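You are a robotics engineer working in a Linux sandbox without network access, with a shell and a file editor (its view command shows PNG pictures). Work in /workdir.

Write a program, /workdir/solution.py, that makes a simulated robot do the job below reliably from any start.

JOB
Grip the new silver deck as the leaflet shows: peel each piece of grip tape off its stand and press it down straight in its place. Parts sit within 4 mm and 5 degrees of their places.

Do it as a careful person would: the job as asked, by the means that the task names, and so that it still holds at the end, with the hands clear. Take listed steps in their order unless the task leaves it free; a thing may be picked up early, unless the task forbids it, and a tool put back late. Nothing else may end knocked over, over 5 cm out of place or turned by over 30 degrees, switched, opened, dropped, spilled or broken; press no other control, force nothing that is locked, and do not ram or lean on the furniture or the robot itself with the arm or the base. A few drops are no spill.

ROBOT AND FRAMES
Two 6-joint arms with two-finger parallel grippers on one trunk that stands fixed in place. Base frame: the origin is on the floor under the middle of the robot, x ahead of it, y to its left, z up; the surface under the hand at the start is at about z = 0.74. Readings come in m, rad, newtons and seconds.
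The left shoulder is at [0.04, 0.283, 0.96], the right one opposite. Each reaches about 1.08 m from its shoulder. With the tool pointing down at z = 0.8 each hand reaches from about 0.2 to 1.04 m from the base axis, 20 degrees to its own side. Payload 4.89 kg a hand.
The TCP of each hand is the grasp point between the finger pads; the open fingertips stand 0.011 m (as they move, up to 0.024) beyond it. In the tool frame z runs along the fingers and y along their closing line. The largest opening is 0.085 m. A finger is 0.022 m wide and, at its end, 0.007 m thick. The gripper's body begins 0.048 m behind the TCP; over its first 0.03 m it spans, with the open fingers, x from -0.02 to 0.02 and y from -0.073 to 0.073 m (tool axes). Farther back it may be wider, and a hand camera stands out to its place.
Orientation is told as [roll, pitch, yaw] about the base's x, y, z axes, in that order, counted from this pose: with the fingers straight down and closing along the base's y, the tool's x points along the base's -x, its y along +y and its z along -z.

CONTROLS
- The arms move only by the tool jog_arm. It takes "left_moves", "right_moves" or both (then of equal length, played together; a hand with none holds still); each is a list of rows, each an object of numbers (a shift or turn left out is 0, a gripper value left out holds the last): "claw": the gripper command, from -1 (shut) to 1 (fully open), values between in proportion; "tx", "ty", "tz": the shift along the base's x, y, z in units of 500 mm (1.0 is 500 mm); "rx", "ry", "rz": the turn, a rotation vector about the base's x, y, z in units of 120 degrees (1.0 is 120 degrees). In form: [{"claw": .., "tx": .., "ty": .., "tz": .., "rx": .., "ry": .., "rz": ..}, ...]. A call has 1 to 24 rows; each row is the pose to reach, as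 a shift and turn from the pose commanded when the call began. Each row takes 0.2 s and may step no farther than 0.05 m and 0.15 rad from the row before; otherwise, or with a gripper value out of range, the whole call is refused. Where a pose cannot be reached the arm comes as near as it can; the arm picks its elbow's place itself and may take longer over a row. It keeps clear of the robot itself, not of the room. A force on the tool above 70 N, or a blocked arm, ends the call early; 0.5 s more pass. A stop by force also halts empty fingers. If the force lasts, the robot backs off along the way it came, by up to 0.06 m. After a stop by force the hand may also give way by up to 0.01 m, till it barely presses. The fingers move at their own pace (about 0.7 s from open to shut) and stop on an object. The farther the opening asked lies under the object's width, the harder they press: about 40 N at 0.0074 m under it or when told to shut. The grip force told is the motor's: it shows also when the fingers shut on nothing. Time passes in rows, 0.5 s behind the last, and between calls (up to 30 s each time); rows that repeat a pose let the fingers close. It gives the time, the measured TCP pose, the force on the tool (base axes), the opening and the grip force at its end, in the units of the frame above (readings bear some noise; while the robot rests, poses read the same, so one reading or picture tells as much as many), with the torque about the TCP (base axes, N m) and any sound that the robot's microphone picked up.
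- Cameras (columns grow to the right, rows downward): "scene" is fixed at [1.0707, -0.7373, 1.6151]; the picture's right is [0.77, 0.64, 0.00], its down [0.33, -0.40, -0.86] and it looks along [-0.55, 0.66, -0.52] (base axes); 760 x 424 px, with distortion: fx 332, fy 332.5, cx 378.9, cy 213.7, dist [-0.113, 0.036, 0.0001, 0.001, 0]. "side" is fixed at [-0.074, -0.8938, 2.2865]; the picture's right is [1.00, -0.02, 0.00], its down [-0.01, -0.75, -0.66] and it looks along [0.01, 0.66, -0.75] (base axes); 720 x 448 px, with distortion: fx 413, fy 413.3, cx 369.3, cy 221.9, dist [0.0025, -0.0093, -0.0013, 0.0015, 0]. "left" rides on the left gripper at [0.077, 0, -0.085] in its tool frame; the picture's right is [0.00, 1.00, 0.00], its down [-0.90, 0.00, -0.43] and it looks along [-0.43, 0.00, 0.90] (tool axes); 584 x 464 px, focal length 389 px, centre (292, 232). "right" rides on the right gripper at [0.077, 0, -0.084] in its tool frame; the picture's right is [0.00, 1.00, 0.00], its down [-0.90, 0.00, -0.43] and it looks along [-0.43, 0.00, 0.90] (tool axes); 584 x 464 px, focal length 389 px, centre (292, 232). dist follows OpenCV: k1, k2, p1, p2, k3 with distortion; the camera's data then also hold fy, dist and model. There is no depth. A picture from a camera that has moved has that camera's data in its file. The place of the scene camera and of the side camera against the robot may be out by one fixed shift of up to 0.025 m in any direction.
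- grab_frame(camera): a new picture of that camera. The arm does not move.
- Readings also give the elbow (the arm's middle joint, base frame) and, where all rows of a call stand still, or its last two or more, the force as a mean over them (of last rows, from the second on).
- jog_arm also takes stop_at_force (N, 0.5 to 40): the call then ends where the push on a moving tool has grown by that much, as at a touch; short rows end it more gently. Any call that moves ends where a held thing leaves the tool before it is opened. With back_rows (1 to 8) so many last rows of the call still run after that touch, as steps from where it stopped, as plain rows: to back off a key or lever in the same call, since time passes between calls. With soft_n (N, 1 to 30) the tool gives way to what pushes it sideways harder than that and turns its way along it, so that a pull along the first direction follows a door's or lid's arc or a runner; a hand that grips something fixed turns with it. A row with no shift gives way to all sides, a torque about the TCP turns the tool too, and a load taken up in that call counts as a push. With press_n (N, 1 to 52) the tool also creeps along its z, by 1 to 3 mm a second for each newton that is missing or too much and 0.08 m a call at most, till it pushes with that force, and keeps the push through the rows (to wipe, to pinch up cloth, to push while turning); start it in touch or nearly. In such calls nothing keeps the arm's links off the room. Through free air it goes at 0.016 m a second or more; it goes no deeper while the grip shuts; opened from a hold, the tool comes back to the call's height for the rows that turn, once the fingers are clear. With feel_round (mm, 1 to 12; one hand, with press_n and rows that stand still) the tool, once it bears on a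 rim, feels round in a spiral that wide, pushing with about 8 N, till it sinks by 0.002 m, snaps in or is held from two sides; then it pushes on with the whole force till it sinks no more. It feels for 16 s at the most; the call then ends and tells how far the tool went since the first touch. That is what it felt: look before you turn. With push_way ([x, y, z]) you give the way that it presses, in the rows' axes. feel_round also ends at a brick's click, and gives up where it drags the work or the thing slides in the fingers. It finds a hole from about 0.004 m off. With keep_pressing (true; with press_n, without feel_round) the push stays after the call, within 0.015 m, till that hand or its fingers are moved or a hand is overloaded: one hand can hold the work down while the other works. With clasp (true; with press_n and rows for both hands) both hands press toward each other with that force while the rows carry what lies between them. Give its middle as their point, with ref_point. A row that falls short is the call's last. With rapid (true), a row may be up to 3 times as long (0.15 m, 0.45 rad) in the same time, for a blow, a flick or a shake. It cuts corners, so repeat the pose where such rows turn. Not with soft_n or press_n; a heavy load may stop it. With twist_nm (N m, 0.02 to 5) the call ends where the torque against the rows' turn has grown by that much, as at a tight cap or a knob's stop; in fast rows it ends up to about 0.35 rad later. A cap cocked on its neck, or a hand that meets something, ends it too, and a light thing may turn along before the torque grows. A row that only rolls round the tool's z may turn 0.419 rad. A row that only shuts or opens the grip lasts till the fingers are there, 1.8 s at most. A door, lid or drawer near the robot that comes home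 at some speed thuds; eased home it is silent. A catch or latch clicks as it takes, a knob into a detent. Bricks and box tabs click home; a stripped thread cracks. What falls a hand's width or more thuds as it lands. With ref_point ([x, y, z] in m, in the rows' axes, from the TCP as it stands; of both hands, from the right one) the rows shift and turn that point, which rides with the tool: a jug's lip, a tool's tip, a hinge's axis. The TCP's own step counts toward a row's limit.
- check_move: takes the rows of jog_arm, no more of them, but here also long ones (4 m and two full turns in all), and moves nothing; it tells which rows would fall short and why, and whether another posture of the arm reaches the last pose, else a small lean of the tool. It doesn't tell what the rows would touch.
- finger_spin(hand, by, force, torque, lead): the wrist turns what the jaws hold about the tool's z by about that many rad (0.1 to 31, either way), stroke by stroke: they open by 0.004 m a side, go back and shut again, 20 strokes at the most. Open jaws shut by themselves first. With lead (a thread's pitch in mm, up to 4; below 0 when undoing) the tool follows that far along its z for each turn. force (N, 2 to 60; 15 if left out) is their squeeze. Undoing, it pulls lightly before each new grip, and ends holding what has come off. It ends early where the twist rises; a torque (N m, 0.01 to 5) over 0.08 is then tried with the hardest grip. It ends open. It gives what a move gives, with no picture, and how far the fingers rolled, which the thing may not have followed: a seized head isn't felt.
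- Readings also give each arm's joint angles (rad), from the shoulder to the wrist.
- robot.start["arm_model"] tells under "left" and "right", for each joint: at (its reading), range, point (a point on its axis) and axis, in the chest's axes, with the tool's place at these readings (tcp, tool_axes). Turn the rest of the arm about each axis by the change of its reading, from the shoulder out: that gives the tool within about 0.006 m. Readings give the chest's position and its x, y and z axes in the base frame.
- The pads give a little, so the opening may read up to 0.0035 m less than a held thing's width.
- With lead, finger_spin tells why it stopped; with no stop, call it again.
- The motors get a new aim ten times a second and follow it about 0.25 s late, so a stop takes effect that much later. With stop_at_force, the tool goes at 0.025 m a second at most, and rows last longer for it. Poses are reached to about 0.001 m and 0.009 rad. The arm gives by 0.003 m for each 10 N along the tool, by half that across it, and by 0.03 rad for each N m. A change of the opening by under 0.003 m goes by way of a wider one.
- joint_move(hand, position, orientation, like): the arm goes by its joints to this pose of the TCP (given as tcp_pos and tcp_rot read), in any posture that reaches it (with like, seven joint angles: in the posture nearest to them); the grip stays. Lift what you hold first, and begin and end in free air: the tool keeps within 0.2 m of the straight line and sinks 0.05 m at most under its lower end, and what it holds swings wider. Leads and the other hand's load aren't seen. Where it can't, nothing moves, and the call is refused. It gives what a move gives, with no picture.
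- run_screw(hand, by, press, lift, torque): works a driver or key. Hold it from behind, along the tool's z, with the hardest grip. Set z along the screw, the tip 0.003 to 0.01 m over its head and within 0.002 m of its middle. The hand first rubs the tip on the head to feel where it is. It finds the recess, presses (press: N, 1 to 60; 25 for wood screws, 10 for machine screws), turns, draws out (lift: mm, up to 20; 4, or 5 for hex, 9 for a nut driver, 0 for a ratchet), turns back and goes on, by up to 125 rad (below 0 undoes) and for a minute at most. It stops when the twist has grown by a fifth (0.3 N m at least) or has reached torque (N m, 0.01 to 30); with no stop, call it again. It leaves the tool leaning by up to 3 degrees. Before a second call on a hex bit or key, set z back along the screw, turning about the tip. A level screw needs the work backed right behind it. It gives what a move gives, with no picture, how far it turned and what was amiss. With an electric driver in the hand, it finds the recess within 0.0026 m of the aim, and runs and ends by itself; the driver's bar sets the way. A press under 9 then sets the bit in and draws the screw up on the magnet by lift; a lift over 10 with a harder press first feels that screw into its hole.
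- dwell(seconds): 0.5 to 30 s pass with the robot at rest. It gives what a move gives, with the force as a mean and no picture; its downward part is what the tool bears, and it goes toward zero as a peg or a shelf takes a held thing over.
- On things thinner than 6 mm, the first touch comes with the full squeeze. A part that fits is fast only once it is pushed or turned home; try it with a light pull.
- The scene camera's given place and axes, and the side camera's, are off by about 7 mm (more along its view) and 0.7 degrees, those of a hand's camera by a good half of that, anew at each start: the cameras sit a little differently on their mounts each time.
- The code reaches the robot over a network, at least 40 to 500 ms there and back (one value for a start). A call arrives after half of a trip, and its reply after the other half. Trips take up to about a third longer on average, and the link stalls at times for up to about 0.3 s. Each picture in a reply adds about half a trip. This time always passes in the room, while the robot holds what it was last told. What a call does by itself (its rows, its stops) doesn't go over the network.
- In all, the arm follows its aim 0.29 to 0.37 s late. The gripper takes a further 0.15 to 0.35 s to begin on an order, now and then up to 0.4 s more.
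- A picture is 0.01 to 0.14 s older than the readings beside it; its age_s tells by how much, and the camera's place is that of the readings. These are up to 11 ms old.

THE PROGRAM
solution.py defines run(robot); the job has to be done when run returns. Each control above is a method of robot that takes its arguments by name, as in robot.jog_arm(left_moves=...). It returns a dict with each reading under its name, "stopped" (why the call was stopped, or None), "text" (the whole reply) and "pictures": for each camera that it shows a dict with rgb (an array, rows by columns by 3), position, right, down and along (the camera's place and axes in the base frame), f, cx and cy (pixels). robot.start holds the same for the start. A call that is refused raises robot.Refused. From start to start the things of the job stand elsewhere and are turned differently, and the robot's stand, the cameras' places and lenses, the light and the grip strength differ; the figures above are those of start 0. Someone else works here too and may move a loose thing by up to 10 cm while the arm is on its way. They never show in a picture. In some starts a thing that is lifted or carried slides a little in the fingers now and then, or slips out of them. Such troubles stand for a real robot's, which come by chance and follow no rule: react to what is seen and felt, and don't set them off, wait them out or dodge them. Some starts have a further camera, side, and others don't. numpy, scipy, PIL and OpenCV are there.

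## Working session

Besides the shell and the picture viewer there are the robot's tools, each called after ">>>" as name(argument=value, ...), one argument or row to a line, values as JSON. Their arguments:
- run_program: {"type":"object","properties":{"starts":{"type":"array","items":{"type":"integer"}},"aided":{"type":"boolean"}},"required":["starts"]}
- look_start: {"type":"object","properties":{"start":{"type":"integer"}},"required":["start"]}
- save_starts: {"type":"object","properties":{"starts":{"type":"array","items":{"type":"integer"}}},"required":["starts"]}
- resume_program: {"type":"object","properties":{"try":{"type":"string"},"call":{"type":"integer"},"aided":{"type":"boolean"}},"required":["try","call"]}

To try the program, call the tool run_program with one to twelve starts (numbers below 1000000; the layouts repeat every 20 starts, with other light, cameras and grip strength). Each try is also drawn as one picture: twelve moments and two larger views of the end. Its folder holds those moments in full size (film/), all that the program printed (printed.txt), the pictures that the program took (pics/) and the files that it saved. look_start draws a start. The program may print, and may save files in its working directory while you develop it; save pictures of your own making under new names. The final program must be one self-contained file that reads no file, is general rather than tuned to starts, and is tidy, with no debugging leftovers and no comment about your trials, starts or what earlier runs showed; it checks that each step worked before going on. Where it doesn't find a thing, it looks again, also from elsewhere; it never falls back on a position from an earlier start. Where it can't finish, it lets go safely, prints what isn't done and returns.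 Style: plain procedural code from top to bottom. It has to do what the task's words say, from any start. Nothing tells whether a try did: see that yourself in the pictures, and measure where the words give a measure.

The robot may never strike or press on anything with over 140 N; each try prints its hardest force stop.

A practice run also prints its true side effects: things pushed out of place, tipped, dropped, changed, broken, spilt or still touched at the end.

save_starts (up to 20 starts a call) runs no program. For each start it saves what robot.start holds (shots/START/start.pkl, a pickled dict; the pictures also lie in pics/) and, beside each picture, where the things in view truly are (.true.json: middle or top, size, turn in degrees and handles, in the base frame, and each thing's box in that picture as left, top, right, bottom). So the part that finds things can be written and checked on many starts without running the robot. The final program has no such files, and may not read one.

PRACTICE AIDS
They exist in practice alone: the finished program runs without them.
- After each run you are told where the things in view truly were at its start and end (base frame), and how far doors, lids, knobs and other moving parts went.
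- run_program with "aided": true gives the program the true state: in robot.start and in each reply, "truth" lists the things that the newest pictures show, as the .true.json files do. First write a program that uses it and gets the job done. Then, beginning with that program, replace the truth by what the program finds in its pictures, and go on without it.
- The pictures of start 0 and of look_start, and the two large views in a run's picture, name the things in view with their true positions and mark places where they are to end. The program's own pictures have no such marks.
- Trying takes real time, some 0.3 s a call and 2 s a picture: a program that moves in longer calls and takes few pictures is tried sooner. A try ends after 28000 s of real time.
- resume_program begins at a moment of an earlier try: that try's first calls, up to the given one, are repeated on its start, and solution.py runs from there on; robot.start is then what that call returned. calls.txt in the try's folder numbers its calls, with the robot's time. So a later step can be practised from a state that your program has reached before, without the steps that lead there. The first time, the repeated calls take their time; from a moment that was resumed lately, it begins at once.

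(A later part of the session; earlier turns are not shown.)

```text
truly, at the end (base frame, m): black grip tape strip middle [0.719, 0.141, 0.78], turned -90.0 degrees; black grip tape strip middle [0.783, 0.131, 0.78], turned -89.0 degrees; blue grip tape heel piece middle [0.751, 0.056, 0.78], turned -90.0 degrees; black grip tape chevron middle [0.749, 0.007, 0.78], turned -90.0 degrees; blue grip tape chevron middle [0.571, -0.398, 0.811], turned -90.0 degrees; red grip tape chevron middle [0.571, -0.116, 0.811], turned -90.0 degrees; blue grip tape chevron middle [0.571, -0.492, 0.811], turned -90.0 degrees; black grip tape chevron middle [0.571, -0.304, 0.811], turned -90.0 degrees; blue grip tape toe piece middle [0.571, -0.022, 0.811], turned -90.0 degrees; white axle bolt pack middle [0.646, 0.55, 0.751], turned -86.0 degrees
s 90 10.1 [-5.8, 7.4, 21.8]
  press 90 10.2 [-6.9, 6.4, 22.9]
  pressed [-1.04 -0.86 -0.08] 367.5
The black chevron is pressed down 1.3 mm and 0.1 degrees from its place.
STOP right None [ 1.16 -9.04 15.09] [0.3, 0.5, -0.5] reach, approached as far as the arm can: row 13 (row 13: the arm would meet the robot's body; short by 0.006 m and 0.052 rad)
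right joints allow a turn about the tool's z of: [2.094, -4.014]
chest position: [0.0, -0.0002, 0.9599]
chest axes: [[1.0, 0.0, 0.0], [0.0, 1.0, 0.0001], [0.0, -0.0001, 1.0]]
SHARES [0.98 0.9  0.96 0.88 0.94 0.85 0.98 0.73] level 779.3758164517075 deck [750.38  93.01  -0.05] mounts [[0.8, 2.61, 1.71, 0.11, -0.02, 0.22], [-4.16, -2.71, -2.39, 0.37, -0.6, -0.12]] 5
STOP right None [ 9.48 31.04  8.22] [0.0, 0.2, -0.2]  of reach, approached as far as the arm can: row 6 (row 6: the arm would meet the robot's body; short by 0.035 m and 0.035 rad)
right joints allow a turn about the tool's z of: [0.0, -4.363]
chest position: [0.0, -0.0001, 0.9599]
chest axes: [[1.0, 0.0, 0.0], [0.0, 1.0, -0.0001], [0.0, 0.0001, 1.0]]
SHARES [0.98 0.91 0.96 0.88 0.95 0.85 0.98 0.73] level 779.5330798528267 deck [750.49  93.13  -0.03] mounts [[0.86, 2.23, 1.52, 0.06, -0.01, 0.23], [-3.98, -2.69, -2.56, 0.38, -0.6, -0.04]] 5
STOP right None [11.52 29.44  8.84] [-0.5, -0.5, -0.5] t of reach, approached as far as the arm can: row 6 (row 6: the arm would meet the robot's body; short by 0.033 m and 0.035 rad)
right joints allow a turn about the tool's z of: [1.571, -4.363]
chest position: [-0.0001, -0.0002, 0.9602]
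chest axes: [[1.0, 0.0, 0.0], [0.0, 1.0, 0.0], [0.0, 0.0, 1.0]]
SHARES [0.98 0.91 0.96 0.88 0.94 0.86 0.96 0.73] level 779.0554955747435 deck [750.56  92.99  -0.02] mounts [[1.07, 2.18, 2.16, 0.06, -0.02, 0.21], [-3.95, -2.87, -2.15, 0.38, -0.65, -0.09]] 5
STOP right None [ 9.27 32.89  9.71] [-1.5, 0.7, 0.4] ach, approached as far as the arm can: row 6 (row 6: the arm would meet the robot's body; short by 0.035 m and 0.035 rad)
right joints allow a turn about the tool's z of: [1.571, -4.363]
chest position: [-0.0001, -0.0002, 0.9602]
chest axes: [[1.0, 0.0, 0.0], [0.0, 1.0, -0.0001], [0.0, 0.0001, 1.0]]
SHARES [0.98 0.9  0.96 0.89 0.94 0.84 0.98 0.74] level 779.0273408274272 deck [750.73  92.84  -0.11] mounts [[1.08, 2.88, 2.01, 0.14, -0.03, 0.28], [-3.86, -2.94, -1.99, 0.37, -0.67, -0.03]] 5
Stopped: the blue chevron could not be taken from its stand. Not done: blue chevron, red chevron, blue chevron, black chevron, blue toe piece

start 14: the program ran to its end; ended at 802 s after 265 calls; force stops 0; side effects: none; picture: runs/016_start14/film.png
truly, at the start (base frame, m): black grip tape strip middle [0.722, 0.417, 0.812], turned -90.0 degrees; black grip tape strip middle [0.72, 0.322, 0.812], turned -90.0 degrees; blue grip tape heel piece middle [0.721, -0.062, 0.811], turned -90.0 degrees; black grip tape chevron middle [0.721, 0.222, 0.811], turned -90.0 degrees; blue grip tape chevron middle [0.721, -0.248, 0.811], turned -90.0 degrees; red grip tape chevron middle [0.721, 0.034, 0.811], turned -90.0 degrees; blue grip tape chevron middle [0.721, -0.342, 0.811], turned -90.0 degrees; black grip tape chevron middle [0.721, -0.154, 0.811], turned -90.0 degrees; blue grip tape toe piece middle [0.721, 0.129, 0.811], turned -90.0 degrees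; grip tape kit board middle [0.816, 0.03, 0.776], turned -90.0 degrees
truly, at the end (base frame, m): black grip tape strip middle [0.868, 0.284, 0.78], turned -90.0 degrees; black grip tape strip middle [0.933, 0.283, 0.78], turned -90.0 degrees; blue grip tape heel piece middle [0.9, 0.206, 0.78], turned -90.0 degrees; black grip tape chevron middle [0.9, 0.158, 0.781], turned -90.0 degrees; blue grip tape chevron middle [0.901, 0.108, 0.78], turned -90.0 degrees; red grip tape chevron middle [0.901, 0.058, 0.78], turned -90.0 degrees; blue grip tape chevron middle [0.903, 0.009, 0.78], turned -90.0 degrees; black grip tape chevron middle [0.9, -0.043, 0.78], turned -91.0 degrees; blue grip tape toe piece middle [0.898, -0.092, 0.781], turned -92.0 degrees
blue chevron is pressed down 0.7 mm and 0.2 degrees from its place.
  pick left [ 0.96 -0.21  0.4 ] 479.4
  shut 0.001 [1.7, -1.2, 0.0]
  peeled 0.001 [-0.1, 0.2, 0.0]
  hover [0.66 0.28 0.19] 0.99 0.001
  lay [ 0.35 -0.39  0.95] 0.001 [-0.3, 3.7, -0.3]
  released [-0.03  0.34  0.13]
  press 70 4.0 [-0.4, 0.8, 3.5]
  press 70 9.5 [-2.1, -0.4, 12.5]
  press 70 12.4 [-3.9, -0.2, 15.7]
  press 70 14.0 [-6.0, 6.1, 18.7]
  press 70 14.0 [-5.4, 6.3, 19.2]
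  press 70 14.0 [-6.7, 8.1, 20.6]
  press 70 14.0 [-5.4, 7.1, 20.6]
  pressed [0.11 0.03 0.05] 543.9
The red chevron is pressed down 0.1 mm and 0.0 degrees from its place.
  pick right [0.3  0.42 0.05] 554.6
  shut 0.0011 [0.8, -0.6, -0.6]
  peeled 0.0011 [-0.1, 0.1, 0.5]
  hover [ 0.98 -0.26  0.26] 0.99 0.0011
  lay [ 0.54 -0.12  0.81] 0.0011 [-1.3, 0.0, 1.2]
  released [2.43 1.18 0.19]
  press 62 4.0 [-0.9, -0.3, 3.7]
  press 62 9.5 [-4.2, -2.4, 10.7]
  press 62 12.9 [-4.3, -3.0, 16.6]
  press 62 14.0 [-3.2, 1.5, 17.1]
  press 62 14.0 [-2.4, 2.9, 17.1]
  press 62 14.0 [-7.8, -0.1, 19.1]
  press 62 14.0 [-3.1, 1.8, 18.7]
  pressed [2.55 1.24 0.14] 621.4
The blue chevron is pressed down 2.8 mm and 0.1 degrees from its place.
  pick right [ 1.02 -0.26  0.11] 625.7
  shut 0.0007 [-0.1, -1.3, 0.4]
  peeled 0.0007 [0.0, 0.7, 0.1]
  hover [ 0.94 -0.27  0.31] 1.0 0.0007
  lay [2.3  0.25 0.47] 0.0007 [0.3, 0.5, 0.4]
  lay [-0.66 -0.42  0.31] 0.0007 [-1.0, 0.0, 0.2]
  released [-1.71 -0.11 -0.62]
  press 62 4.0 [-2.0, -0.8, 4.6]
  press 62 9.2 [-2.8, -1.4, 10.7]
  press 62 12.6 [-3.7, -2.2, 16.6]
  press 62 14.0 [-4.0, 2.7, 18.3]
  press 62 14.0 [-2.8, 0.4, 18.4]
  press 62 14.0 [-4.4, -0.2, 18.1]
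  press 62 14.0 [-3.1, 2.4, 20.7]
  pressed [-1.54 -0.11 -0.54] 704.0
The black chevron is pressed down 1.5 mm and 0.5 degrees from its place.
  pick right [ 1.24 -0.57  0.23] 708.2
  shut 0.0005 [0.5, 0.7, 0.5]
  peeled 0.0005 [0.2, -0.1, 0.0]
  hover [ 1.1  -0.26  0.4 ] 1.0 0.0005
  lay [ 1.93  0.34 -0.15] 0.0005 [0.8, -1.2, -0.7]
  lay [-0.2   0.01 -0.03] 0.0005 [-2.2, -4.1, 0.7]
  released [-3.55  1.43 -1.96]
  press 70 4.0 [-2.1, -0.5, 4.0]
  press 70 9.4 [-4.0, -2.6, 12.0]
  press 70 12.4 [-6.2, -2.2, 16.8]
  press 70 14.0 [-3.2, -0.2, 19.6]
  press 70 14.0 [-4.9, -5.1, 19.5]
  press 70 14.0 [-6.0, -2.1, 21.3]
  press 70 14.0 [-6.1, 1.7, 20.0]
  press 70 14.0 [-7.6, -3.6, 21.4]
  press 70 14.0 [-4.9, 1.5, 20.1]
  pressed [-3.43  1.51 -1.98] 796.3
The blue toe piece is pressed down 3.7 mm and 2.0 degrees from its place.

start 17: the program ran to its end; ended at 433 s after 140 calls; force stops 0; side effects: none; picture: runs/016_start17/film.png
truly, at the start (base frame, m): black grip tape strip middle [0.722, 0.267, 0.812], turned -90.0 degrees; black grip tape strip middle [0.72, 0.172, 0.812], turned -90.0 degrees; blue grip tape heel piece middle [0.721, -0.212, 0.811], turned -90.0 degrees; black grip tape chevron middle [0.721, 0.072, 0.811], turned -90.0 degrees; blue grip tape chevron middle [0.721, -0.398, 0.811], turned -90.0 degrees; red grip tape chevron middle [0.721, -0.116, 0.811], turned -90.0 degrees; blue grip tape chevron middle [0.721, -0.492, 0.811], turned -90.0 degrees; black grip tape chevron middle [0.721, -0.304, 0.811], turned -90.0 degrees; blue grip tape toe piece middle [0.721, -0.021, 0.811], turned -90.0 degrees; grip tape kit board middle [0.816, -0.12, 0.776], turned -90.0 degrees
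truly, at the end (base frame, m): black grip tape strip middle [0.867, 0.132, 0.78], turned -91.0 degrees; black grip tape strip middle [0.93, 0.132, 0.78], turned -87.0 degrees; blue grip tape heel piece middle [0.9, 0.057, 0.78], turned -90.0 degrees; black grip tape chevron middle [0.721, 0.072, 0.811], turned -90.0 degrees; blue grip tape chevron middle [0.721, -0.398, 0.811], turned -90.0 degrees; red grip tape chevron middle [0.721, -0.116, 0.811], turned -90.0 degrees; blue grip tape chevron middle [0.721, -0.492, 0.811], turned -90.0 degrees; black grip tape chevron middle [0.721, -0.304, 0.811], turned -90.0 degrees; blue grip tape toe piece middle [0.721, -0.022, 0.811], turned -90.0 degrees; white axle bolt pack middle [0.796, 0.55, 0.751], turned -86.0 degrees
.1]
  lay [-0.92 -1.13  3.83] 0.0007 [-0.1, -1.5, -0.2]
  lay [ 1.4  -0.76 -4.34] 0.0007 [-3.1, 1.1, 0.2]
  lay [-0.79  0.03  0.11] 0.0007 [0.8, 0.1, -0.4]
  released [-2.25 -0.2   3.22]
  press 70 4.0 [-0.2, 0.0, 3.7]
  press 70 9.5 [-1.3, -2.2, 11.3]
  press 70 12.7 [-2.7, 3.3, 17.2]
  press 70 14.0 [-0.8, -2.7, 21.2]
  press 70 14.0 [-2.4, 0.0, 19.0]
  press 70 14.0 [-0.9, -0.1, 16.4]
STOP left None [1.76 4.37 0.17] [-0.3, 0.4, -0.3] inger_force: 0.0
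right_joint angles: [-0.483, -0.148, 0.0, 1.857, 1.712, 1.574, -0.476]
right_elbow: [0.0099, -0.384, 1.3818]
left joints allow a turn about the tool's z of: [1.571, -4.363]
chest position: [-0.0001, -0.0, 0.9598]
chest axes: [[1.0, 0.0, -0.0001], [0.0, 1.0, 0.0], [0.0001, 0.0, 1.0]]
  pressed [-2.07 -1.1   3.51] 249.1
The black far strip is pressed down 2.3 mm and 3.5 degrees from its place.
STOP left None [-5.03 -5.43  0.69] [-0.9, -0.6, -0.3] force: 0.0
right_joint angles: [-0.483, -0.148, 0.0, 1.857, 1.712, 1.574, -0.476]
right_elbow: [0.0099, -0.384, 1.3818]
left joints allow a turn about the tool's z of: [2.094, -3.84]
chest position: [-0.0001, -0.0, 0.9598]
chest axes: [[1.0, -0.0001, 0.0], [0.0001, 1.0, -0.0001], [0.0, 0.0001, 1.0]]
STOP left None [ 2.75  2.01 -3.06] [1.0, -0.6, 0.4] ger_force: 0.1
right_joint angles: [-0.483, -0.147, 0.0, 1.857, 1.712, 1.574, -0.476]
right_elbow: [0.0099, -0.384, 1.3818]
left joints allow a turn about the tool's z of: [2.618, -3.316]
chest position: [-0.0001, 0.0001, 0.9598]
chest axes: [[1.0, 0.0001, 0.0], [-0.0001, 1.0, 0.0], [0.0, 0.0, 1.0]]
SHARES [0.98 0.83 0.97 0.93 0.95 0.86 1.   0.96] level 779.8285684746631 deck [900.73  91.89  -0.08] mounts [[1.29, -2.48, 2.06, -0.24, -0.37, 0.31], [0.56, 0.93, -5.07, -0.09, 0.03, -0.02]] 7
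  pick left [ 0.5  -0.39 -0.04] 341.9
  shut 0.0009 [-0.3, -1.6, -0.8]
  peeled 0.0009 [-0.4, 0.0, 0.4]
  hover [ 0.2  -0.16  0.21] 0.99 0.0009
  lay [ 1.88 -0.55  0.11] 0.0009 [-0.2, -2.4, 0.0]
  lay [-0.8  1.2 -0.1] 0.0009 [0.3, 1.1, 0.5]
  released [-0.8   0.69  0.15]
  press 70 4.0 [-1.4, 0.1, 5.5]
  press 70 8.9 [-0.9, 3.0, 11.7]
  press 70 12.0 [-7.4, 2.7, 14.4]
  press 70 14.0 [-6.4, 5.8, 20.7]
  press 70 14.0 [-6.2, -2.2, 19.9]
  press 70 14.0 [-6.3, 3.7, 19.0]
  press 70 14.0 [-7.6, 5.4, 22.6]
  press 70 13.8 [-3.9, 3.0, 19.4]
  press 70 14.0 [-6.8, 10.5, 21.8]
Stopped: the blue heel piece could not be pressed down. Not done: blue heel piece, black chevron, blue chevron, red chevron, blue chevron, black chevron, blue toe piece

start 18: the program ran to its end; ended at 379 s after 129 calls; force stops 0; side effects: none; picture: runs/016_start18/film.png
truly, at the start (base frame, m): black grip tape strip middle [0.772, 0.367, 0.812], turned -90.0 degrees; black grip tape strip middle [0.77, 0.272, 0.812], turned -90.0 degrees; blue grip tape heel piece middle [0.771, -0.112, 0.811], turned -90.0 degrees; black grip tape chevron middle [0.771, 0.173, 0.811], turned -90.0 degrees; blue grip tape chevron middle [0.771, -0.297, 0.811], turned -90.0 degrees; red grip tape chevron middle [0.771, -0.015, 0.811], turned -90.0 degrees; blue grip tape chevron middle [0.771, -0.391, 0.811], turned -90.0 degrees; black grip tape chevron middle [0.771, -0.203, 0.811], turned -90.0 degrees; blue grip tape toe piece middle [0.771, 0.079, 0.811], turned -90.0 degrees
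truly, at the end (base frame, m): black grip tape strip middle [0.92, 0.233, 0.78], turned -90.0 degrees; black grip tape strip middle [0.983, 0.235, 0.78], turned -90.0 degrees; blue grip tape heel piece middle [0.95, 0.158, 0.78], turned -90.0 degrees; black grip tape chevron middle [0.95, 0.107, 0.78], turned -90.0 degrees; blue grip tape chevron middle [0.771, -0.298, 0.811], turned -90.0 degrees; red grip tape chevron middle [0.771, -0.016, 0.811], turned -90.0 degrees; blue grip tape chevron middle [0.771, -0.392, 0.811], turned -90.0 degrees; black grip tape chevron middle [0.771, -0.204, 0.811], turned -90.0 degrees; blue grip tape toe piece middle [0.771, 0.079, 0.811], turned -90.0 degrees
ft [ 0.45 -0.28 -0.49] 74.8
  shut 0.0011 [0.0, 0.0, 0.2]
  peeled 0.0011 [0.5, -0.1, 0.8]
  hover [-0.67 -0.64  0.03] 0.79 0.0011
  lay [-0.   -1.57  0.2 ] 0.0011 [1.1, 2.0, 1.5]
  lay [ 1.07 -1.17 -0.21] 0.0011 [-4.3, 0.0, 0.2]
  released [ 2.9  -0.95 -4.08]
  press 80 4.0 [-0.9, -0.3, 4.7]
  press 80 9.2 [-2.3, 1.0, 12.1]
  press 80 12.2 [-4.7, 1.3, 18.1]
  press 80 13.3 [-5.7, 1.0, 22.2]
  press 80 13.3 [-5.4, 0.4, 19.3]
  press 80 14.0 [-5.9, -0.2, 22.7]
  pressed [ 2.3  -1.07  0.17] 139.9
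The black near strip is pressed down 2.5 mm and 0.2 degrees from its place.
  pick left [ 0.31 -0.92 -0.56] 145.1
  shut 0.0006 [-0.9, 0.4, 0.1]
  peeled 0.0006 [0.2, -0.6, -0.3]
  hover [-0.12 -0.16 -0.11] 0.86 0.0006
  lay [-1.39 -1.41 -0.2 ] 0.0006 [0.3, 0.7, 0.5]
  lay [-0.35 -1.87  0.84] 0.0006 [-0.9, 1.4, 1.7]
  lay [0.37 1.93 0.86] 0.0006 [1.3, 0.6, -0.2]
  released [ 1.1   0.59 -0.4 ]
  press 70 4.0 [-1.9, 0.3, 4.7]
  press 70 9.2 [-3.6, 0.5, 12.4]
  press 70 12.1 [-6.9, 3.8, 15.4]
  press 70 14.0 [-6.5, 0.6, 19.3]
  press 70 14.0 [-5.1, -1.7, 18.7]
  press 70 14.0 [0.3, 0.6, 19.0]
  pressed [ 1.81  0.99 -0.03] 219.2
The black far strip is pressed down 2.1 mm and 0.0 degrees from its place.
  pick left [-0.21  0.14 -0.13] 224.2
  shut 0.0006 [2.7, 0.2, 1.0]
  peeled 0.0006 [0.8, -0.4, -1.2]
  hover [ 0.83 -0.03 -0.03] 0.78 0.0006
  lay [0.47 0.89 0.46] 0.0006 [-1.5, -1.9, 1.8]
  released [-0.88  1.34 -0.05]
  press 62 4.0 [-1.4, 1.1, 4.4]
  press 62 9.3 [-2.7, 2.7, 11.0]
  press 62 12.6 [-4.7, 4.2, 17.2]
  press 62 14.0 [-4.6, 1.2, 18.4]
  press 62 14.0 [-4.5, -3.0, 18.9]
  press 62 14.0 [-7.8, 0.9, 20.1]
  press 62 14.0 [-0.2, 3.3, 18.8]
  press 62 14.0 [-5.6, -0.1, 20.2]
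  press 62 14.0 [-5.6, 4.6, 19.7]
  pressed [-0.52  1.25 -0.08] 295.9
The blue heel piece is pressed down 1.4 mm and 0.1 degrees from its place.
  pick left [0.42 0.21 0.13] 299.4
  shut 0.0009 [-0.4, 0.3, 0.5]
  peeled 0.0009 [0.8, 0.8, -0.7]
  hover [-0.47 -0.16  0.13] 1.0 0.0009
  lay [ 2.5  -0.54  0.19] 0.0009 [0.8, 0.9, -0.6]
  lay [-0.84 -1.34  0.46] 0.0009 [-1.1, 0.1, 0.1]
  released [-1.04 -1.3  -0.18]
  press 62 4.0 [-1.5, 0.1, 3.5]
  press 62 9.5 [-3.6, -1.1, 11.0]
  press 62 12.8 [-4.4, 2.3, 14.9]
  press 62 14.0 [-8.0, 5.1, 19.2]
  press 62 14.0 [-5.5, 2.5, 19.3]
  press 62 14.0 [-5.9, 0.9, 18.1]
  press 62 14.0 [-5.4, 4.9, 16.6]
Stopped: the black chevron could not be pressed down. Not done: black chevron, blue chevron, red chevron, blue chevron, black chevron, blue toe piece
```

```bash
cd /workdir && ls && ls runs | tail -20 && wc -l src/*.py && cat src/a_head.py src/b_arms.py
```

```text
__pycache__
build.sh
dev
pics
runs
shots
solution.py
src
start0
tmp
012_start0
013_start0
015_start0
015_start11
015_start17
015_start18
015_start24
015_start3
016_start0
016_start1
016_start11
016_start14
016_start17
016_start18
016_start2
016_start3
016_start4
016_start5
016_start6
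016_start7
  144 src/a_head.py
   87 src/b_arms.py
  168 src/c_eyes.py
   95 src/d_survey.py
  221 src/e_job.py
   16 src/t_survey.py
  731 total
"""Lay the nine pieces of grip tape on the scooter deck, in the leaflet's order.

The hand cameras find the deck and the pieces by their outlines. Each piece is
pinched by the end that overhangs its stand, peeled off, laid far end first,
measured, laid anew if it is off, let go and pressed down all over.
"""
import cv2
import numpy as np
from scipy.optimize import least_squares
from scipy.spatial.transform import Rotation

MM = 0.001
UP = np.array([0.0, 0.0, 1.0])
HANDS = ("left", "right")

# The kit, in mm. x runs across the deck and y toward its rear; the deck's own
# origin is the middle of the edge between its two prongs.
DECK_HALF = [(19, 0), (19, 90), (29, 90), (33, 84), (36, 61), (50.8, 25), (50.8, -412), (40, -453)]
OUTLINES = {
    "near strip": [(12.5, -39), (-12.5, -39), (-12.5, -19), (0.4, 17), (3.5, 39), (12.5, 39)],
    "far strip": [(-12.5, 39), (-3.5, 39), (-0.4, 17), (12.5, -19), (12.5, -39), (-12.5, -39)],
    "heel piece": [(-47, 30), (47, 30), (47, -16.2), (0, -30), (-47, -16.2)],
    "chevron": [(-47, 30), (0, 16.2), (47, 30), (47, -16.2), (0, -30), (-47, -16.2)],
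    "toe piece": [(-47, 30), (0, 16.2), (47, 30), (47, -30), (-47, -30)],
}
STAND_HEIGHT = 32.6  # of a piece on its stand, over the deck's top
OVERHANG = 33.5  # of its free end
FIRST_LEVEL = 0.74 + 40 * MM  # the deck's top, 40 mm over the table, until it is measured

# The leaflet's steps: colour, shape and the place of the piece's middle on the deck.
STEPS = [
    ("black", "near strip", (-35, 40)),
    ("black", "far strip", (35, 40)),
    ("blue", "heel piece", (0, -36)),
    ("black", "chevron", (0, -86.5)),
    ("blue", "chevron", (0, -137)),
    ("red", "chevron", (0, -187.5)),
    ("blue", "chevron", (0, -238)),
    ("black", "chevron", (0, -288.5)),
    ("blue", "toe piece", (0, -339)),
]

# How a shape is handled (mm, degrees). "tab" is its free end, "heading" its run from there, "skew" and
# "side" the hand's bearing. "lay" takes the fingertips down as (along from the tab, height, slope), so
# that the far end lands first and stays put; "flat" is how much then lies on the deck. "pitch" is the
# spacing of the presses across the piece.
STRIP_HOLD = {
    "length": 78, "heading": -90, "skew": 25, "side": -1, "flat": 30, "pitch": 14,
    "lay": [(48, 68, 45), (44.5, 56.5, 45), (35.2, 49.5, 45), (27.6, 39.6, 47), (23, 29.7, 50), (19.2, 19.8, 54),
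            (17.7, 12, 57)],
}
WIDE_HOLD = {
    "tab": (-47, 2), "length": 94, "heading": 0, "skew": 0, "side": 1, "flat": 36, "pitch": 24,
    "lay": [(65, 86, 45), (60, 73, 45), (50, 69.7, 45), (39.6, 61.5, 45), (29.8, 49.2, 47), (23.7, 36.9, 50),
            (18.8, 24.6, 53), (16.5, 14, 56)],
}
HOLDS = {
    "near strip": {"tab": (8, 39), **STRIP_HOLD},
    "far strip": {"tab": (-8, 39), **STRIP_HOLD},
    "heel piece": WIDE_HOLD,
    "chevron": WIDE_HOLD,
    "toe piece": WIDE_HOLD,
}

# The gripper. A finger is two hulls of (back from the tip, outward, half width), in mm.
TIP = 24 * MM
FINGER_HULLS = [
    [(0, 0, 11), (0, 7.5, 11), (37, 0, 11), (37, 12, 11)],
    [(36, -1, 14), (36, 14, 14), (43, 28, 14), (87, 55, 20), (87, -42, 20)],
]
TOOL_DOWN = np.diag([-1.0, 1.0, -1.0])
FAST, CARRY, STEADY, SLOW = 40 * MM, 28 * MM, 14 * MM, 5 * MM  # travel in one row
PRESS_FORCE = 22


class Trouble(Exception):
    """The job cannot go on."""


# ---------------------------------------------------------------- plane geometry

def turned(yaw):
    """The matrix of a turn in the plane."""
    return np.array([[np.cos(yaw), -np.sin(yaw)], [np.sin(yaw), np.cos(yaw)]])


def chain(frame, pose):
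    """A pose (x, y, yaw) given within a frame, as seen from outside it."""
    return np.append(frame[:2] + turned(frame[2]) @ pose[:2], frame[2] + pose[2])


def within(frame, pose):
    """A pose as seen from within a frame."""
    return np.append((pose[:2] - frame[:2]) @ turned(frame[2]), pose[2] - frame[2])


def spot(frame, xy_mm, z):
    """The point at xy_mm within a frame, at height z."""
    return np.append(frame[:2] + turned(frame[2]) @ xy_mm * MM, z)


def edge_points(corners_mm):
    """Points every 3 mm along a clockwise line of corners, and their outward normals."""
    corners = np.array(corners_mm) * MM
    points, normals = [], []
    for a, b in zip(corners, corners[1:]):
        length = np.linalg.norm(b - a)
        count = max(2, int(length / (3 * MM)))
        points += [a + (b - a) * k / (count + 1) for k in range(1, count + 1)]
        normals += [np.array([a[1] - b[1], b[0] - a[0]]) / length] * count
    return np.array(points), np.array(normals)


def from_tab(shape, points):
    """How many mm points of a piece lie from its free end."""
    hold = HOLDS[shape]
    return (points[:, :2] / MM - hold["tab"]) @ turned(np.radians(hold["heading"]))[:, 0]


def deck_model():
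    """The deck's edges. A model's heights count from the deck's top; its normals point to the bright side."""
    points, normals = edge_points([(-x, y) for x, y in DECK_HALF[::-1]] + DECK_HALF)
    return {"points": np.column_stack([points, np.zeros(len(points))]), "normals": -normals}


def piece_model(shape, on_stand):
    """A piece's edges, as it lies on its stand (where the free end droops) or on the deck."""
    points, normals = edge_points(OUTLINES[shape] + OUTLINES[shape][:1])
    heights = np.full(len(points), 0.8 * MM)
    if on_stand:
        overhang = np.clip(1 - from_tab(shape, points) / OVERHANG, 0, 1)
        heights = (STAND_HEIGHT - 0.4 - 2 * overhang ** 1.5) * MM
    return {"shape": shape, "points": np.column_stack([points, heights]), "normals": normals}


def part_of(thing, keep):
    """The same thing with some of its edge points only."""
    return {**thing, "points": thing["points"][keep], "normals": thing["normals"][keep]}


def in_room(points, pose, level):
    """A model's points in the base frame."""
    return np.column_stack([points[:, :2] @ turned(pose[2]).T + pose[:2], points[:, 2] + level])


# ---------------------------------------------------------------- moving the arms

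def tool_axes(heading, slope, skew=0, side=1):
    """Tool axes for fingers that point along a heading, sloping down, one above the other (degrees).

    skew swings the tool about its closing line; side 1 puts the camera to the heading's left.
    """
    level_axes = np.array([[0, 0, 1], [side, 0, 0], [0, side, 0]])
    return Rotation.from_euler("ZYZ", [heading, slope, skew], degrees=True).as_matrix() @ level_axes


def read_pose(reply, hand):
    """The measured place of the shut fingertips, and the tool's axes."""
    axes = Rotation.from_euler("xyz", reply[hand + "_tcp_rot"]).as_matrix() @ TOOL_DOWN
    return np.array(reply[hand + "_tcp_pos"]) + TIP * axes[:, 2], axes


def turn_between(axes, new_axes):
    """The rotation vector that takes axes to new_axes."""
    return Rotation.from_matrix(new_axes @ axes.T).as_rotvec()


def move(job, hand, path, opening=None, **stops):
    """Take the fingertips through (tip, axes, pace) waypoints. Tells whether they got through."""
    arm = job["arms"][hand]
    poses, tip, axes = [], arm["tip"], arm["axes"]
    for goal, goal_axes, pace in path:
        turn = turn_between(axes, goal_axes)
        count = int(np.ceil(max(0.5, np.linalg.norm(goal - tip) / pace, np.linalg.norm(turn) / 0.14)))
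        for share in np.arange(1, count + 1) / count:
            poses.append((tip + share * (goal - tip), Rotation.from_rotvec(share * turn).as_matrix() @ axes))
        tip, axes = goal, goal_axes
    claw = {} if opening is None else {"claw": 2 * opening / 0.085 - 1}
    while poses:
        rows = []
        for tip, axes in poses[:24]:
            shift = (tip - arm["tip"] - TIP * (axes[:, 2] - arm["axes"][:, 2])) / 0.5
            values = np.append(shift, turn_between(arm["axes"], axes) / np.radians(120))
            if np.abs(values).max() > 1:
                break
            rows.append({**dict(zip(("tx", "ty", "tz", "rx", "ry", "rz"), values.tolist())), **claw})
        reply = job["reply"] = job["robot"].jog_arm(**{hand + "_moves": rows}, **stops)
        aim, aim_axes = poses[len(rows) - 1]
        poses = poses[len(rows):]
        tip, axes = read_pose(reply, hand)
        loaded = np.linalg.norm(reply[hand + "_force"]) > 3
        astray = np.linalg.norm(tip - aim) > 4 * MM or np.linalg.norm(turn_between(aim_axes, axes)) > 0.04
        if reply["stopped"] or (astray and not loaded):
            print("STOP", hand, reply["stopped"], (tip - aim) * 1000, reply[hand + "_force"], reply["text"][-300:])  # DBG
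            arm["tip"], arm["axes"] = tip, axes
            return False
        # Rows count from the commanded pose; in free air the readings keep the reckoning of it true.
        trust = 0.0 if loaded else 0.3
        arm["tip"] = aim + trust * (tip - aim)
        arm["axes"] = Rotation.from_rotvec(trust * turn_between(aim_axes, axes)).as_matrix() @ aim_axes
    return True


def set_fingers(job, hand, opening):
    """Open or shut the fingers where the hand stands; gives the opening they reach."""
    arm = job["arms"][hand]
    move(job, hand, [(arm["tip"], arm["axes"], SLOW)], opening)
    return job["reply"][hand + "_grip_width"]


def rise(job, hand, height):
    """The waypoint straight above the hand, at no less than this height."""
    arm = job["arms"][hand]
    return np.append(arm["tip"][:2], max(height, arm["tip"][2])), arm["axes"], FAST


def park(job, hand):
    """Lift the hand over the tallest things on the table and draw it back to its own side."""
    arm = job["arms"][hand]
    rest = np.array([0.5, 0.5 if hand == "left" else -0.5, job["level"] + 0.28])
    if np.linalg.norm(arm["tip"] - rest) > 0.02:
        drawn_back = np.array([min(arm["tip"][0], 0.65), arm["tip"][1], rest[2]])
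        move(job, hand, [rise(job, hand, job["level"] + 0.14), (drawn_back, arm["axes"], FAST),
                         (rest, TOOL_DOWN, FAST)])


def stretch(hand, tip, axes):
    """How far the arm must stretch for a pose, as a share of its reach."""
    shoulder = np.array([0.06, 0.42 if hand == "left" else -0.42, 0.96])
    return np.linalg.norm(tip - 0.266 * axes[:, 2] - shoulder) / 0.92
```

```bash
cd /workdir && cat src/c_eyes.py src/d_survey.py
```

```text
# ---------------------------------------------------------------- seeing

def project(view, mount, points):
    """Pixels of points. mount is how the camera sits against its given pose: a shift and a turn."""
    seen = (points - view["position"]) @ view["axes"] - mount[:3]
    seen = seen @ Rotation.from_rotvec(mount[3:]).as_matrix()
    return view["f"] * seen[..., :2] / np.maximum(seen[..., 2:], 0.01) + view["centre"]


def sample(image, pixels):
    """The image's values at a grid of pixels; 0 outside it."""
    pixels = np.clip(pixels, -9, 9999).astype(np.float32)
    return cv2.remap(image, pixels[..., 0], pixels[..., 1], cv2.INTER_LINEAR)


def look(job, hand):
    """A picture from a hand's camera, with a mask of what the fingers leave free."""
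    picture = job["robot"].grab_frame(camera=hand)["pictures"][hand]
    rgb = np.asarray(picture["rgb"], np.float32)
    camera_axes = np.column_stack([picture[name] for name in ("right", "down", "along")])
    view = {
        "hand": hand,
        "position": np.array(picture["position"]),
        "axes": Rotation.from_matrix(camera_axes).as_matrix(),
        "f": picture["f"],
        "centre": np.array([picture["cx"], picture["cy"]]) - 0.5,
        "rgb": rgb,
        "light": cv2.GaussianBlur(np.log(rgb[..., 1] + 20), (0, 0), 0.7),  # all tapes are dark in green
    }
    tip, axes = read_pose(job["reply"], hand)
    half_gap = job["reply"][hand + "_grip_width"] / 2
    drawn_in = np.interp(half_gap, [0.0125, 0.025, 0.035, 0.0425], [0, 0.003, 0.008, 0.013])
    free = np.zeros(rgb.shape[:2], np.uint8)
    free[1:-1, 1:-1] = 1
    for hull in np.array(FINGER_HULLS[0]) * MM, np.array(FINGER_HULLS[1]) * MM:
        for side in (-1, 1):
            corners = np.array([(x, side * (half_gap + out), -drawn_in - back)
                                for back, out, half in hull for x in (-half, half)])
            pixels = project(view, job["mounts"][hand], tip + corners @ axes.T)
            cv2.fillConvexPoly(free, cv2.convexHull(pixels.astype(np.int32)), 0)
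    view["free"] = cv2.erode(free, np.ones((21, 21), np.uint8))
    return view


def visible(job, view, thing):
    """Which of a thing's edge points the picture should show."""
    pixels = project(view, job["mounts"][view["hand"]], in_room(thing["points"], thing["pose"], job["level"]))
    return sample(view["free"], pixels[None])[0] > 0


def search(job, view, thing, reach, turns, most=1):
    """The best matches of a thing's outline within reach of its pose, as (score, pose); 1 is a perfect score."""
    middle = thing["points"][:, :2].mean(axis=0)
    spokes = thing["points"][:, :2] - middle
    centre = chain(thing["pose"], np.append(middle, 0))
    span, rim = int(reach / MM), int(np.linalg.norm(spokes, axis=1).max() / MM) + 2
    line = np.arange(-span - rim, span + rim + 1) * MM
    height = job["level"] + np.median(thing["points"][:, 2])
    grid = np.stack(np.broadcast_arrays(centre[0] + line[:, None], centre[1] + line, height), axis=-1)
    pixels = project(view, job["mounts"][view["hand"]], grid)
    along_x, along_y = np.gradient(cv2.GaussianBlur(sample(view["light"], pixels), (0, 0), 0.8))
    weight = sample(view["free"], pixels) / (np.hypot(along_x, along_y) + 0.02) / len(spokes)
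    along_x, along_y = along_x * weight, along_y * weight

    size = 2 * span + 1
    yaws = centre[2] + np.radians(turns)
    scores = np.zeros((len(yaws), size, size), np.float32)
    for score, yaw in zip(scores, yaws):
        cells = np.rint(spokes @ turned(yaw).T / MM).astype(int) + rim
        for (i, j), (nx, ny) in zip(cells, (thing["normals"] @ turned(yaw).T).tolist()):
            score += nx * along_x[i:i + size, j:j + size] + ny * along_y[i:i + size, j:j + size]
    matches = []
    for _ in range(most):
        k, i, j = np.unravel_index(np.argmax(scores), scores.shape)
        found = np.array([centre[0] + (i - span) * MM, centre[1] + (j - span) * MM, yaws[k]])
        matches.append((float(scores[k, i, j]), chain(found, np.append(-middle, 0))))
        scores[:, max(0, i - 40):i + 40, max(0, j - 40):j + 40] = 0
    return matches


def trace_edges(job, view, thing, reach):
    """The picture's edges within reach (pixels) of a thing's outline: model points, pixels, edge normals."""
    shown = part_of(thing, visible(job, view, thing))
    if not len(shown["points"]):
        return np.zeros((0, 3)), np.zeros((0, 2)), np.zeros((0, 2))
    mount = job["mounts"][view["hand"]]
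    points = in_room(shown["points"], thing["pose"], job["level"])
    normals = np.pad(shown["normals"] @ turned(thing["pose"][2]).T, ((0, 0), (0, 1)))
    pixels = project(view, mount, points)
    along = project(view, mount, points + MM * np.cross(UP, normals)) - pixels
    along /= np.linalg.norm(along, axis=1, keepdims=True) + 1e-9
    across = along[:, ::-1] * [-1, 1]
    steps = np.arange(-reach - 1, reach + 1.1, 0.5)
    profiles = np.mean([sample(view["light"], (pixels + aside * along)[:, None] + across[:, None] * steps[:, None])
                        for aside in (-1.5, 0, 1.5)], axis=0)
    slopes = profiles[:, 2:] - profiles[:, :-2]
    best = np.argmax(slopes[:, 1:-1], axis=1) + 1
    before, peak, after = (slopes[np.arange(len(best)), best + k] for k in (-1, 0, 1))
    offsets = steps[best + 1] + 0.25 * np.clip((before - after) / (before - 2 * peak + after - 1e-9), -1, 1)
    clear = (peak > 0.06) & (peak >= np.maximum(before, after))
    return shown["points"][clear], (pixels + across * offsets[:, None])[clear], across[clear]


def misfit(view, mount, level, pose, edges):
    """How many pixels traced edges lie from a model at this pose."""
    points, pixels, across = edges
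    return np.sum((project(view, mount, in_room(points, pose, level)) - pixels) * across, axis=1)


def agreement(job, view, thing):
    """The share of a thing's visible outline that the picture shows where it should be."""
    edges = trace_edges(job, view, thing, 2)
    return len(edges[0]) / max(12, visible(job, view, thing).sum())


def refine(job, view, thing):
    """The pose, close to the thing's own, at which its outline fits the picture best."""
    mount, pose = job["mounts"][view["hand"]], thing["pose"]
    unit = np.array([MM, MM, np.radians(1)])
    for reach in (4, 2):
        edges = trace_edges(job, view, {**thing, "pose": pose}, reach)
        fit = least_squares(
            lambda change: np.append(misfit(view, mount, job["level"], pose + change * unit, edges), 0.2 * change),
            np.zeros(3), loss="cauchy", f_scale=reach / 4)
        pose = pose + fit.x * unit
    return pose


def locate(job, view, thing, reach, swing):
    """Find a thing within reach and swing (degrees) of its pose; None if the picture does not show it there."""
    rough = search(job, view, thing, reach, np.arange(-swing, swing + 1, 2))[0][1]
    found = {**thing, "pose": refine(job, view, {**thing, "pose": rough})}
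    return found["pose"] if agreement(job, view, found) > 0.6 else None


def colour_of(job, view, piece):
    """Whether the inside of a piece is black, blue or red."""
    inside = in_room(piece["points"] * [0.4, 0.4, 1], piece["pose"], job["level"])
    pixels = project(view, job["mounts"][view["hand"]], inside)
    red, green, blue = np.median(sample(view["rgb"], pixels[None])[0], axis=0) + 10
    if red > 1.6 * max(green, blue):
        return "red"
    return "blue" if blue > 1.45 * max(red, green) else "black"


def adjust(job, sightings, things):
    """Fit the things' poses, the deck's height and the cameras' mounts to (view, thing, edges) sightings."""
    unit = np.concatenate([[MM], np.tile([MM] * 3 + [np.radians(0.1)] * 3, 2),
                           np.tile([MM, MM, np.radians(1)], len(things))])
    first = np.concatenate([[job["level"]], *(job["mounts"][hand] for hand in HANDS),
                            *(thing["pose"] for thing in things)])

    def unpack(change):
        values = first + change * unit
        return values[0], dict(zip(HANDS, values[1:13].reshape(2, 6))), values[13:].reshape(-1, 3)

    def misfits(change):
        level, mounts, poses = unpack(change)
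        return np.concatenate([misfit(view, mounts[view["hand"]], level, poses[index], edges)
                               for view, index, edges in sightings] + [0.05 * change])

    change = least_squares(misfits, np.zeros(len(unit)), loss="soft_l1", max_nfev=12).x
    change = least_squares(misfits, change, loss="cauchy", f_scale=0.5, max_nfev=12).x
    job["level"], job["mounts"], poses = unpack(change)
    for thing, pose in zip(things, poses):
        thing["pose"] = pose


# ---------------------------------------------------------------- finding the kit

def take_view(job, hand, tip, axes):
    """Go to a pose in free air and take a picture from there."""
    move(job, hand, [(tip, axes, FAST)] * 2)
    return look(job, hand)


def find_deck(job):
    """Look over the table, from one place after another, for the deck's pronged rear end."""
    deck = job["deck"]
    rear = part_of(deck, deck["points"][:, 1] > -70 * MM)
    for hand, x, y in [("left", 0.64, 0.22), ("left", 0.76, 0.32), ("left", 0.74, 0.08), ("left", 0.5, 0.25),
                       ("right", 0.64, -0.1)]:
        for other in HANDS:
            park(job, other)
        view = take_view(job, hand, np.array([x, y, job["level"] + 0.33]), TOOL_DOWN)
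        rear["pose"] = np.array([x + 0.16, y, 0.0])
        score, rear["pose"] = search(job, view, rear, 0.25, np.arange(-40, 41, 2))[0]
        if score > 0.35:
            deck["pose"] = refine(job, view, rear)
            deck["pose"] = refine(job, view, deck)
            return True
    return False


def find_pieces(job, views):
    """The pieces that lie on stands beside the deck, each with its pose and colour."""
    deck_pose = job["deck"]["pose"]
    matches = []
    for view in views:
        beneath = np.append(view["position"][:2] + [0.1, 0], deck_pose[2])
        for shape in OUTLINES:
            model = {**piece_model(shape, on_stand=True), "pose": beneath}
            matches += [(score, view, {**model, "pose": pose})
                        for score, pose in search(job, view, model, 0.33, np.arange(-6, 7, 3), most=6)]
    pieces = []
    for score, view, piece in sorted(matches, key=lambda match: -match[0]):
        beside_deck = 0.09 < -within(deck_pose, piece["pose"])[0] < 0.3
        apart = all(np.linalg.norm((piece["pose"] - other["pose"])[:2]) > 0.06 for other in pieces)
        if score > 0.6 and beside_deck and apart:
            pieces.append({**piece, "colour": colour_of(job, view, piece)})
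    return pieces


def survey_once(job):
    """View the kit from several sides with each hand; this also shows how the cameras sit on their mounts."""
    deck = job["deck"]
    yaw = np.degrees(deck["pose"][2])
    stations = {
        "left": [((-160, 10), 0.3, (90, 90, 0, 1)), ((-130, 190), 0.2, (-90, 60, 15, -1)),
                 ((-100, -30), 0.17, (0, 85, 0, 1)), ((-215, -30), 0.17, (0, 48, 0, 1))],
        "right": [((-160, -410), 0.3, (90, 90, 0, 1)), ((-170, -500), 0.22, (90, 60, -15, 1)),
                  ((-130, -290), 0.2, (0, 80, 0, 1)), ((-215, -340), 0.17, (0, 48, 0, 1))],
    }
    views = {}
    for hand in HANDS:
        park(job, HANDS[hand == "left"])
        views[hand] = [take_view(job, hand, spot(deck["pose"], xy, job["level"] + height),
                                 tool_axes(yaw + heading, *bearing))
                       for xy, height, (heading, *bearing) in stations[hand]]
    job["pieces"] = find_pieces(job, [views[hand][0] for hand in HANDS])
    things = [deck] + job["pieces"]
    all_views = views["left"] + views["right"]

    sightings = []
    for view in all_views:
        for index, thing in enumerate(things):
            shown = part_of(thing, visible(job, view, thing))
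            if len(shown["points"]) >= min(60, 0.8 * len(thing["points"])):
                pose = locate(job, view, shown, 28 * MM, 2)
                if pose is not None:
                    sightings.append((view, index, trace_edges(job, view, {**thing, "pose": pose}, 4)))
    if not sightings:
        return False
    adjust(job, sightings, things)
    for reach in (4, 2):
        adjust(job, [(view, index, trace_edges(job, view, thing, reach))
                     for view in all_views for index, thing in enumerate(things)], things)
    shares = [np.average([agreement(job, view, thing) for thing in things],
                         weights=[visible(job, view, thing).sum() + 1e-6 for thing in things]) for view in all_views]
    print("SHARES", np.round(shares, 2), "level", job["level"] * 1000, "deck", deck["pose"] * U, "mounts", [(m * ([1000] * 3 + [57.3] * 3)).round(2).tolist() for m in job["mounts"].values()], len(job["pieces"]))  # DBG
    return min(shares) > 0.55


def survey(job):
    """Find the deck and the pieces afresh, until all the views agree on where they are."""
    for _ in range(3):
        if find_deck(job) and survey_once(job):
            return
        job["mounts"] = {hand: np.zeros(6) for hand in HANDS}
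        job["level"] = FIRST_LEVEL
    raise Trouble("the deck was not found")
```

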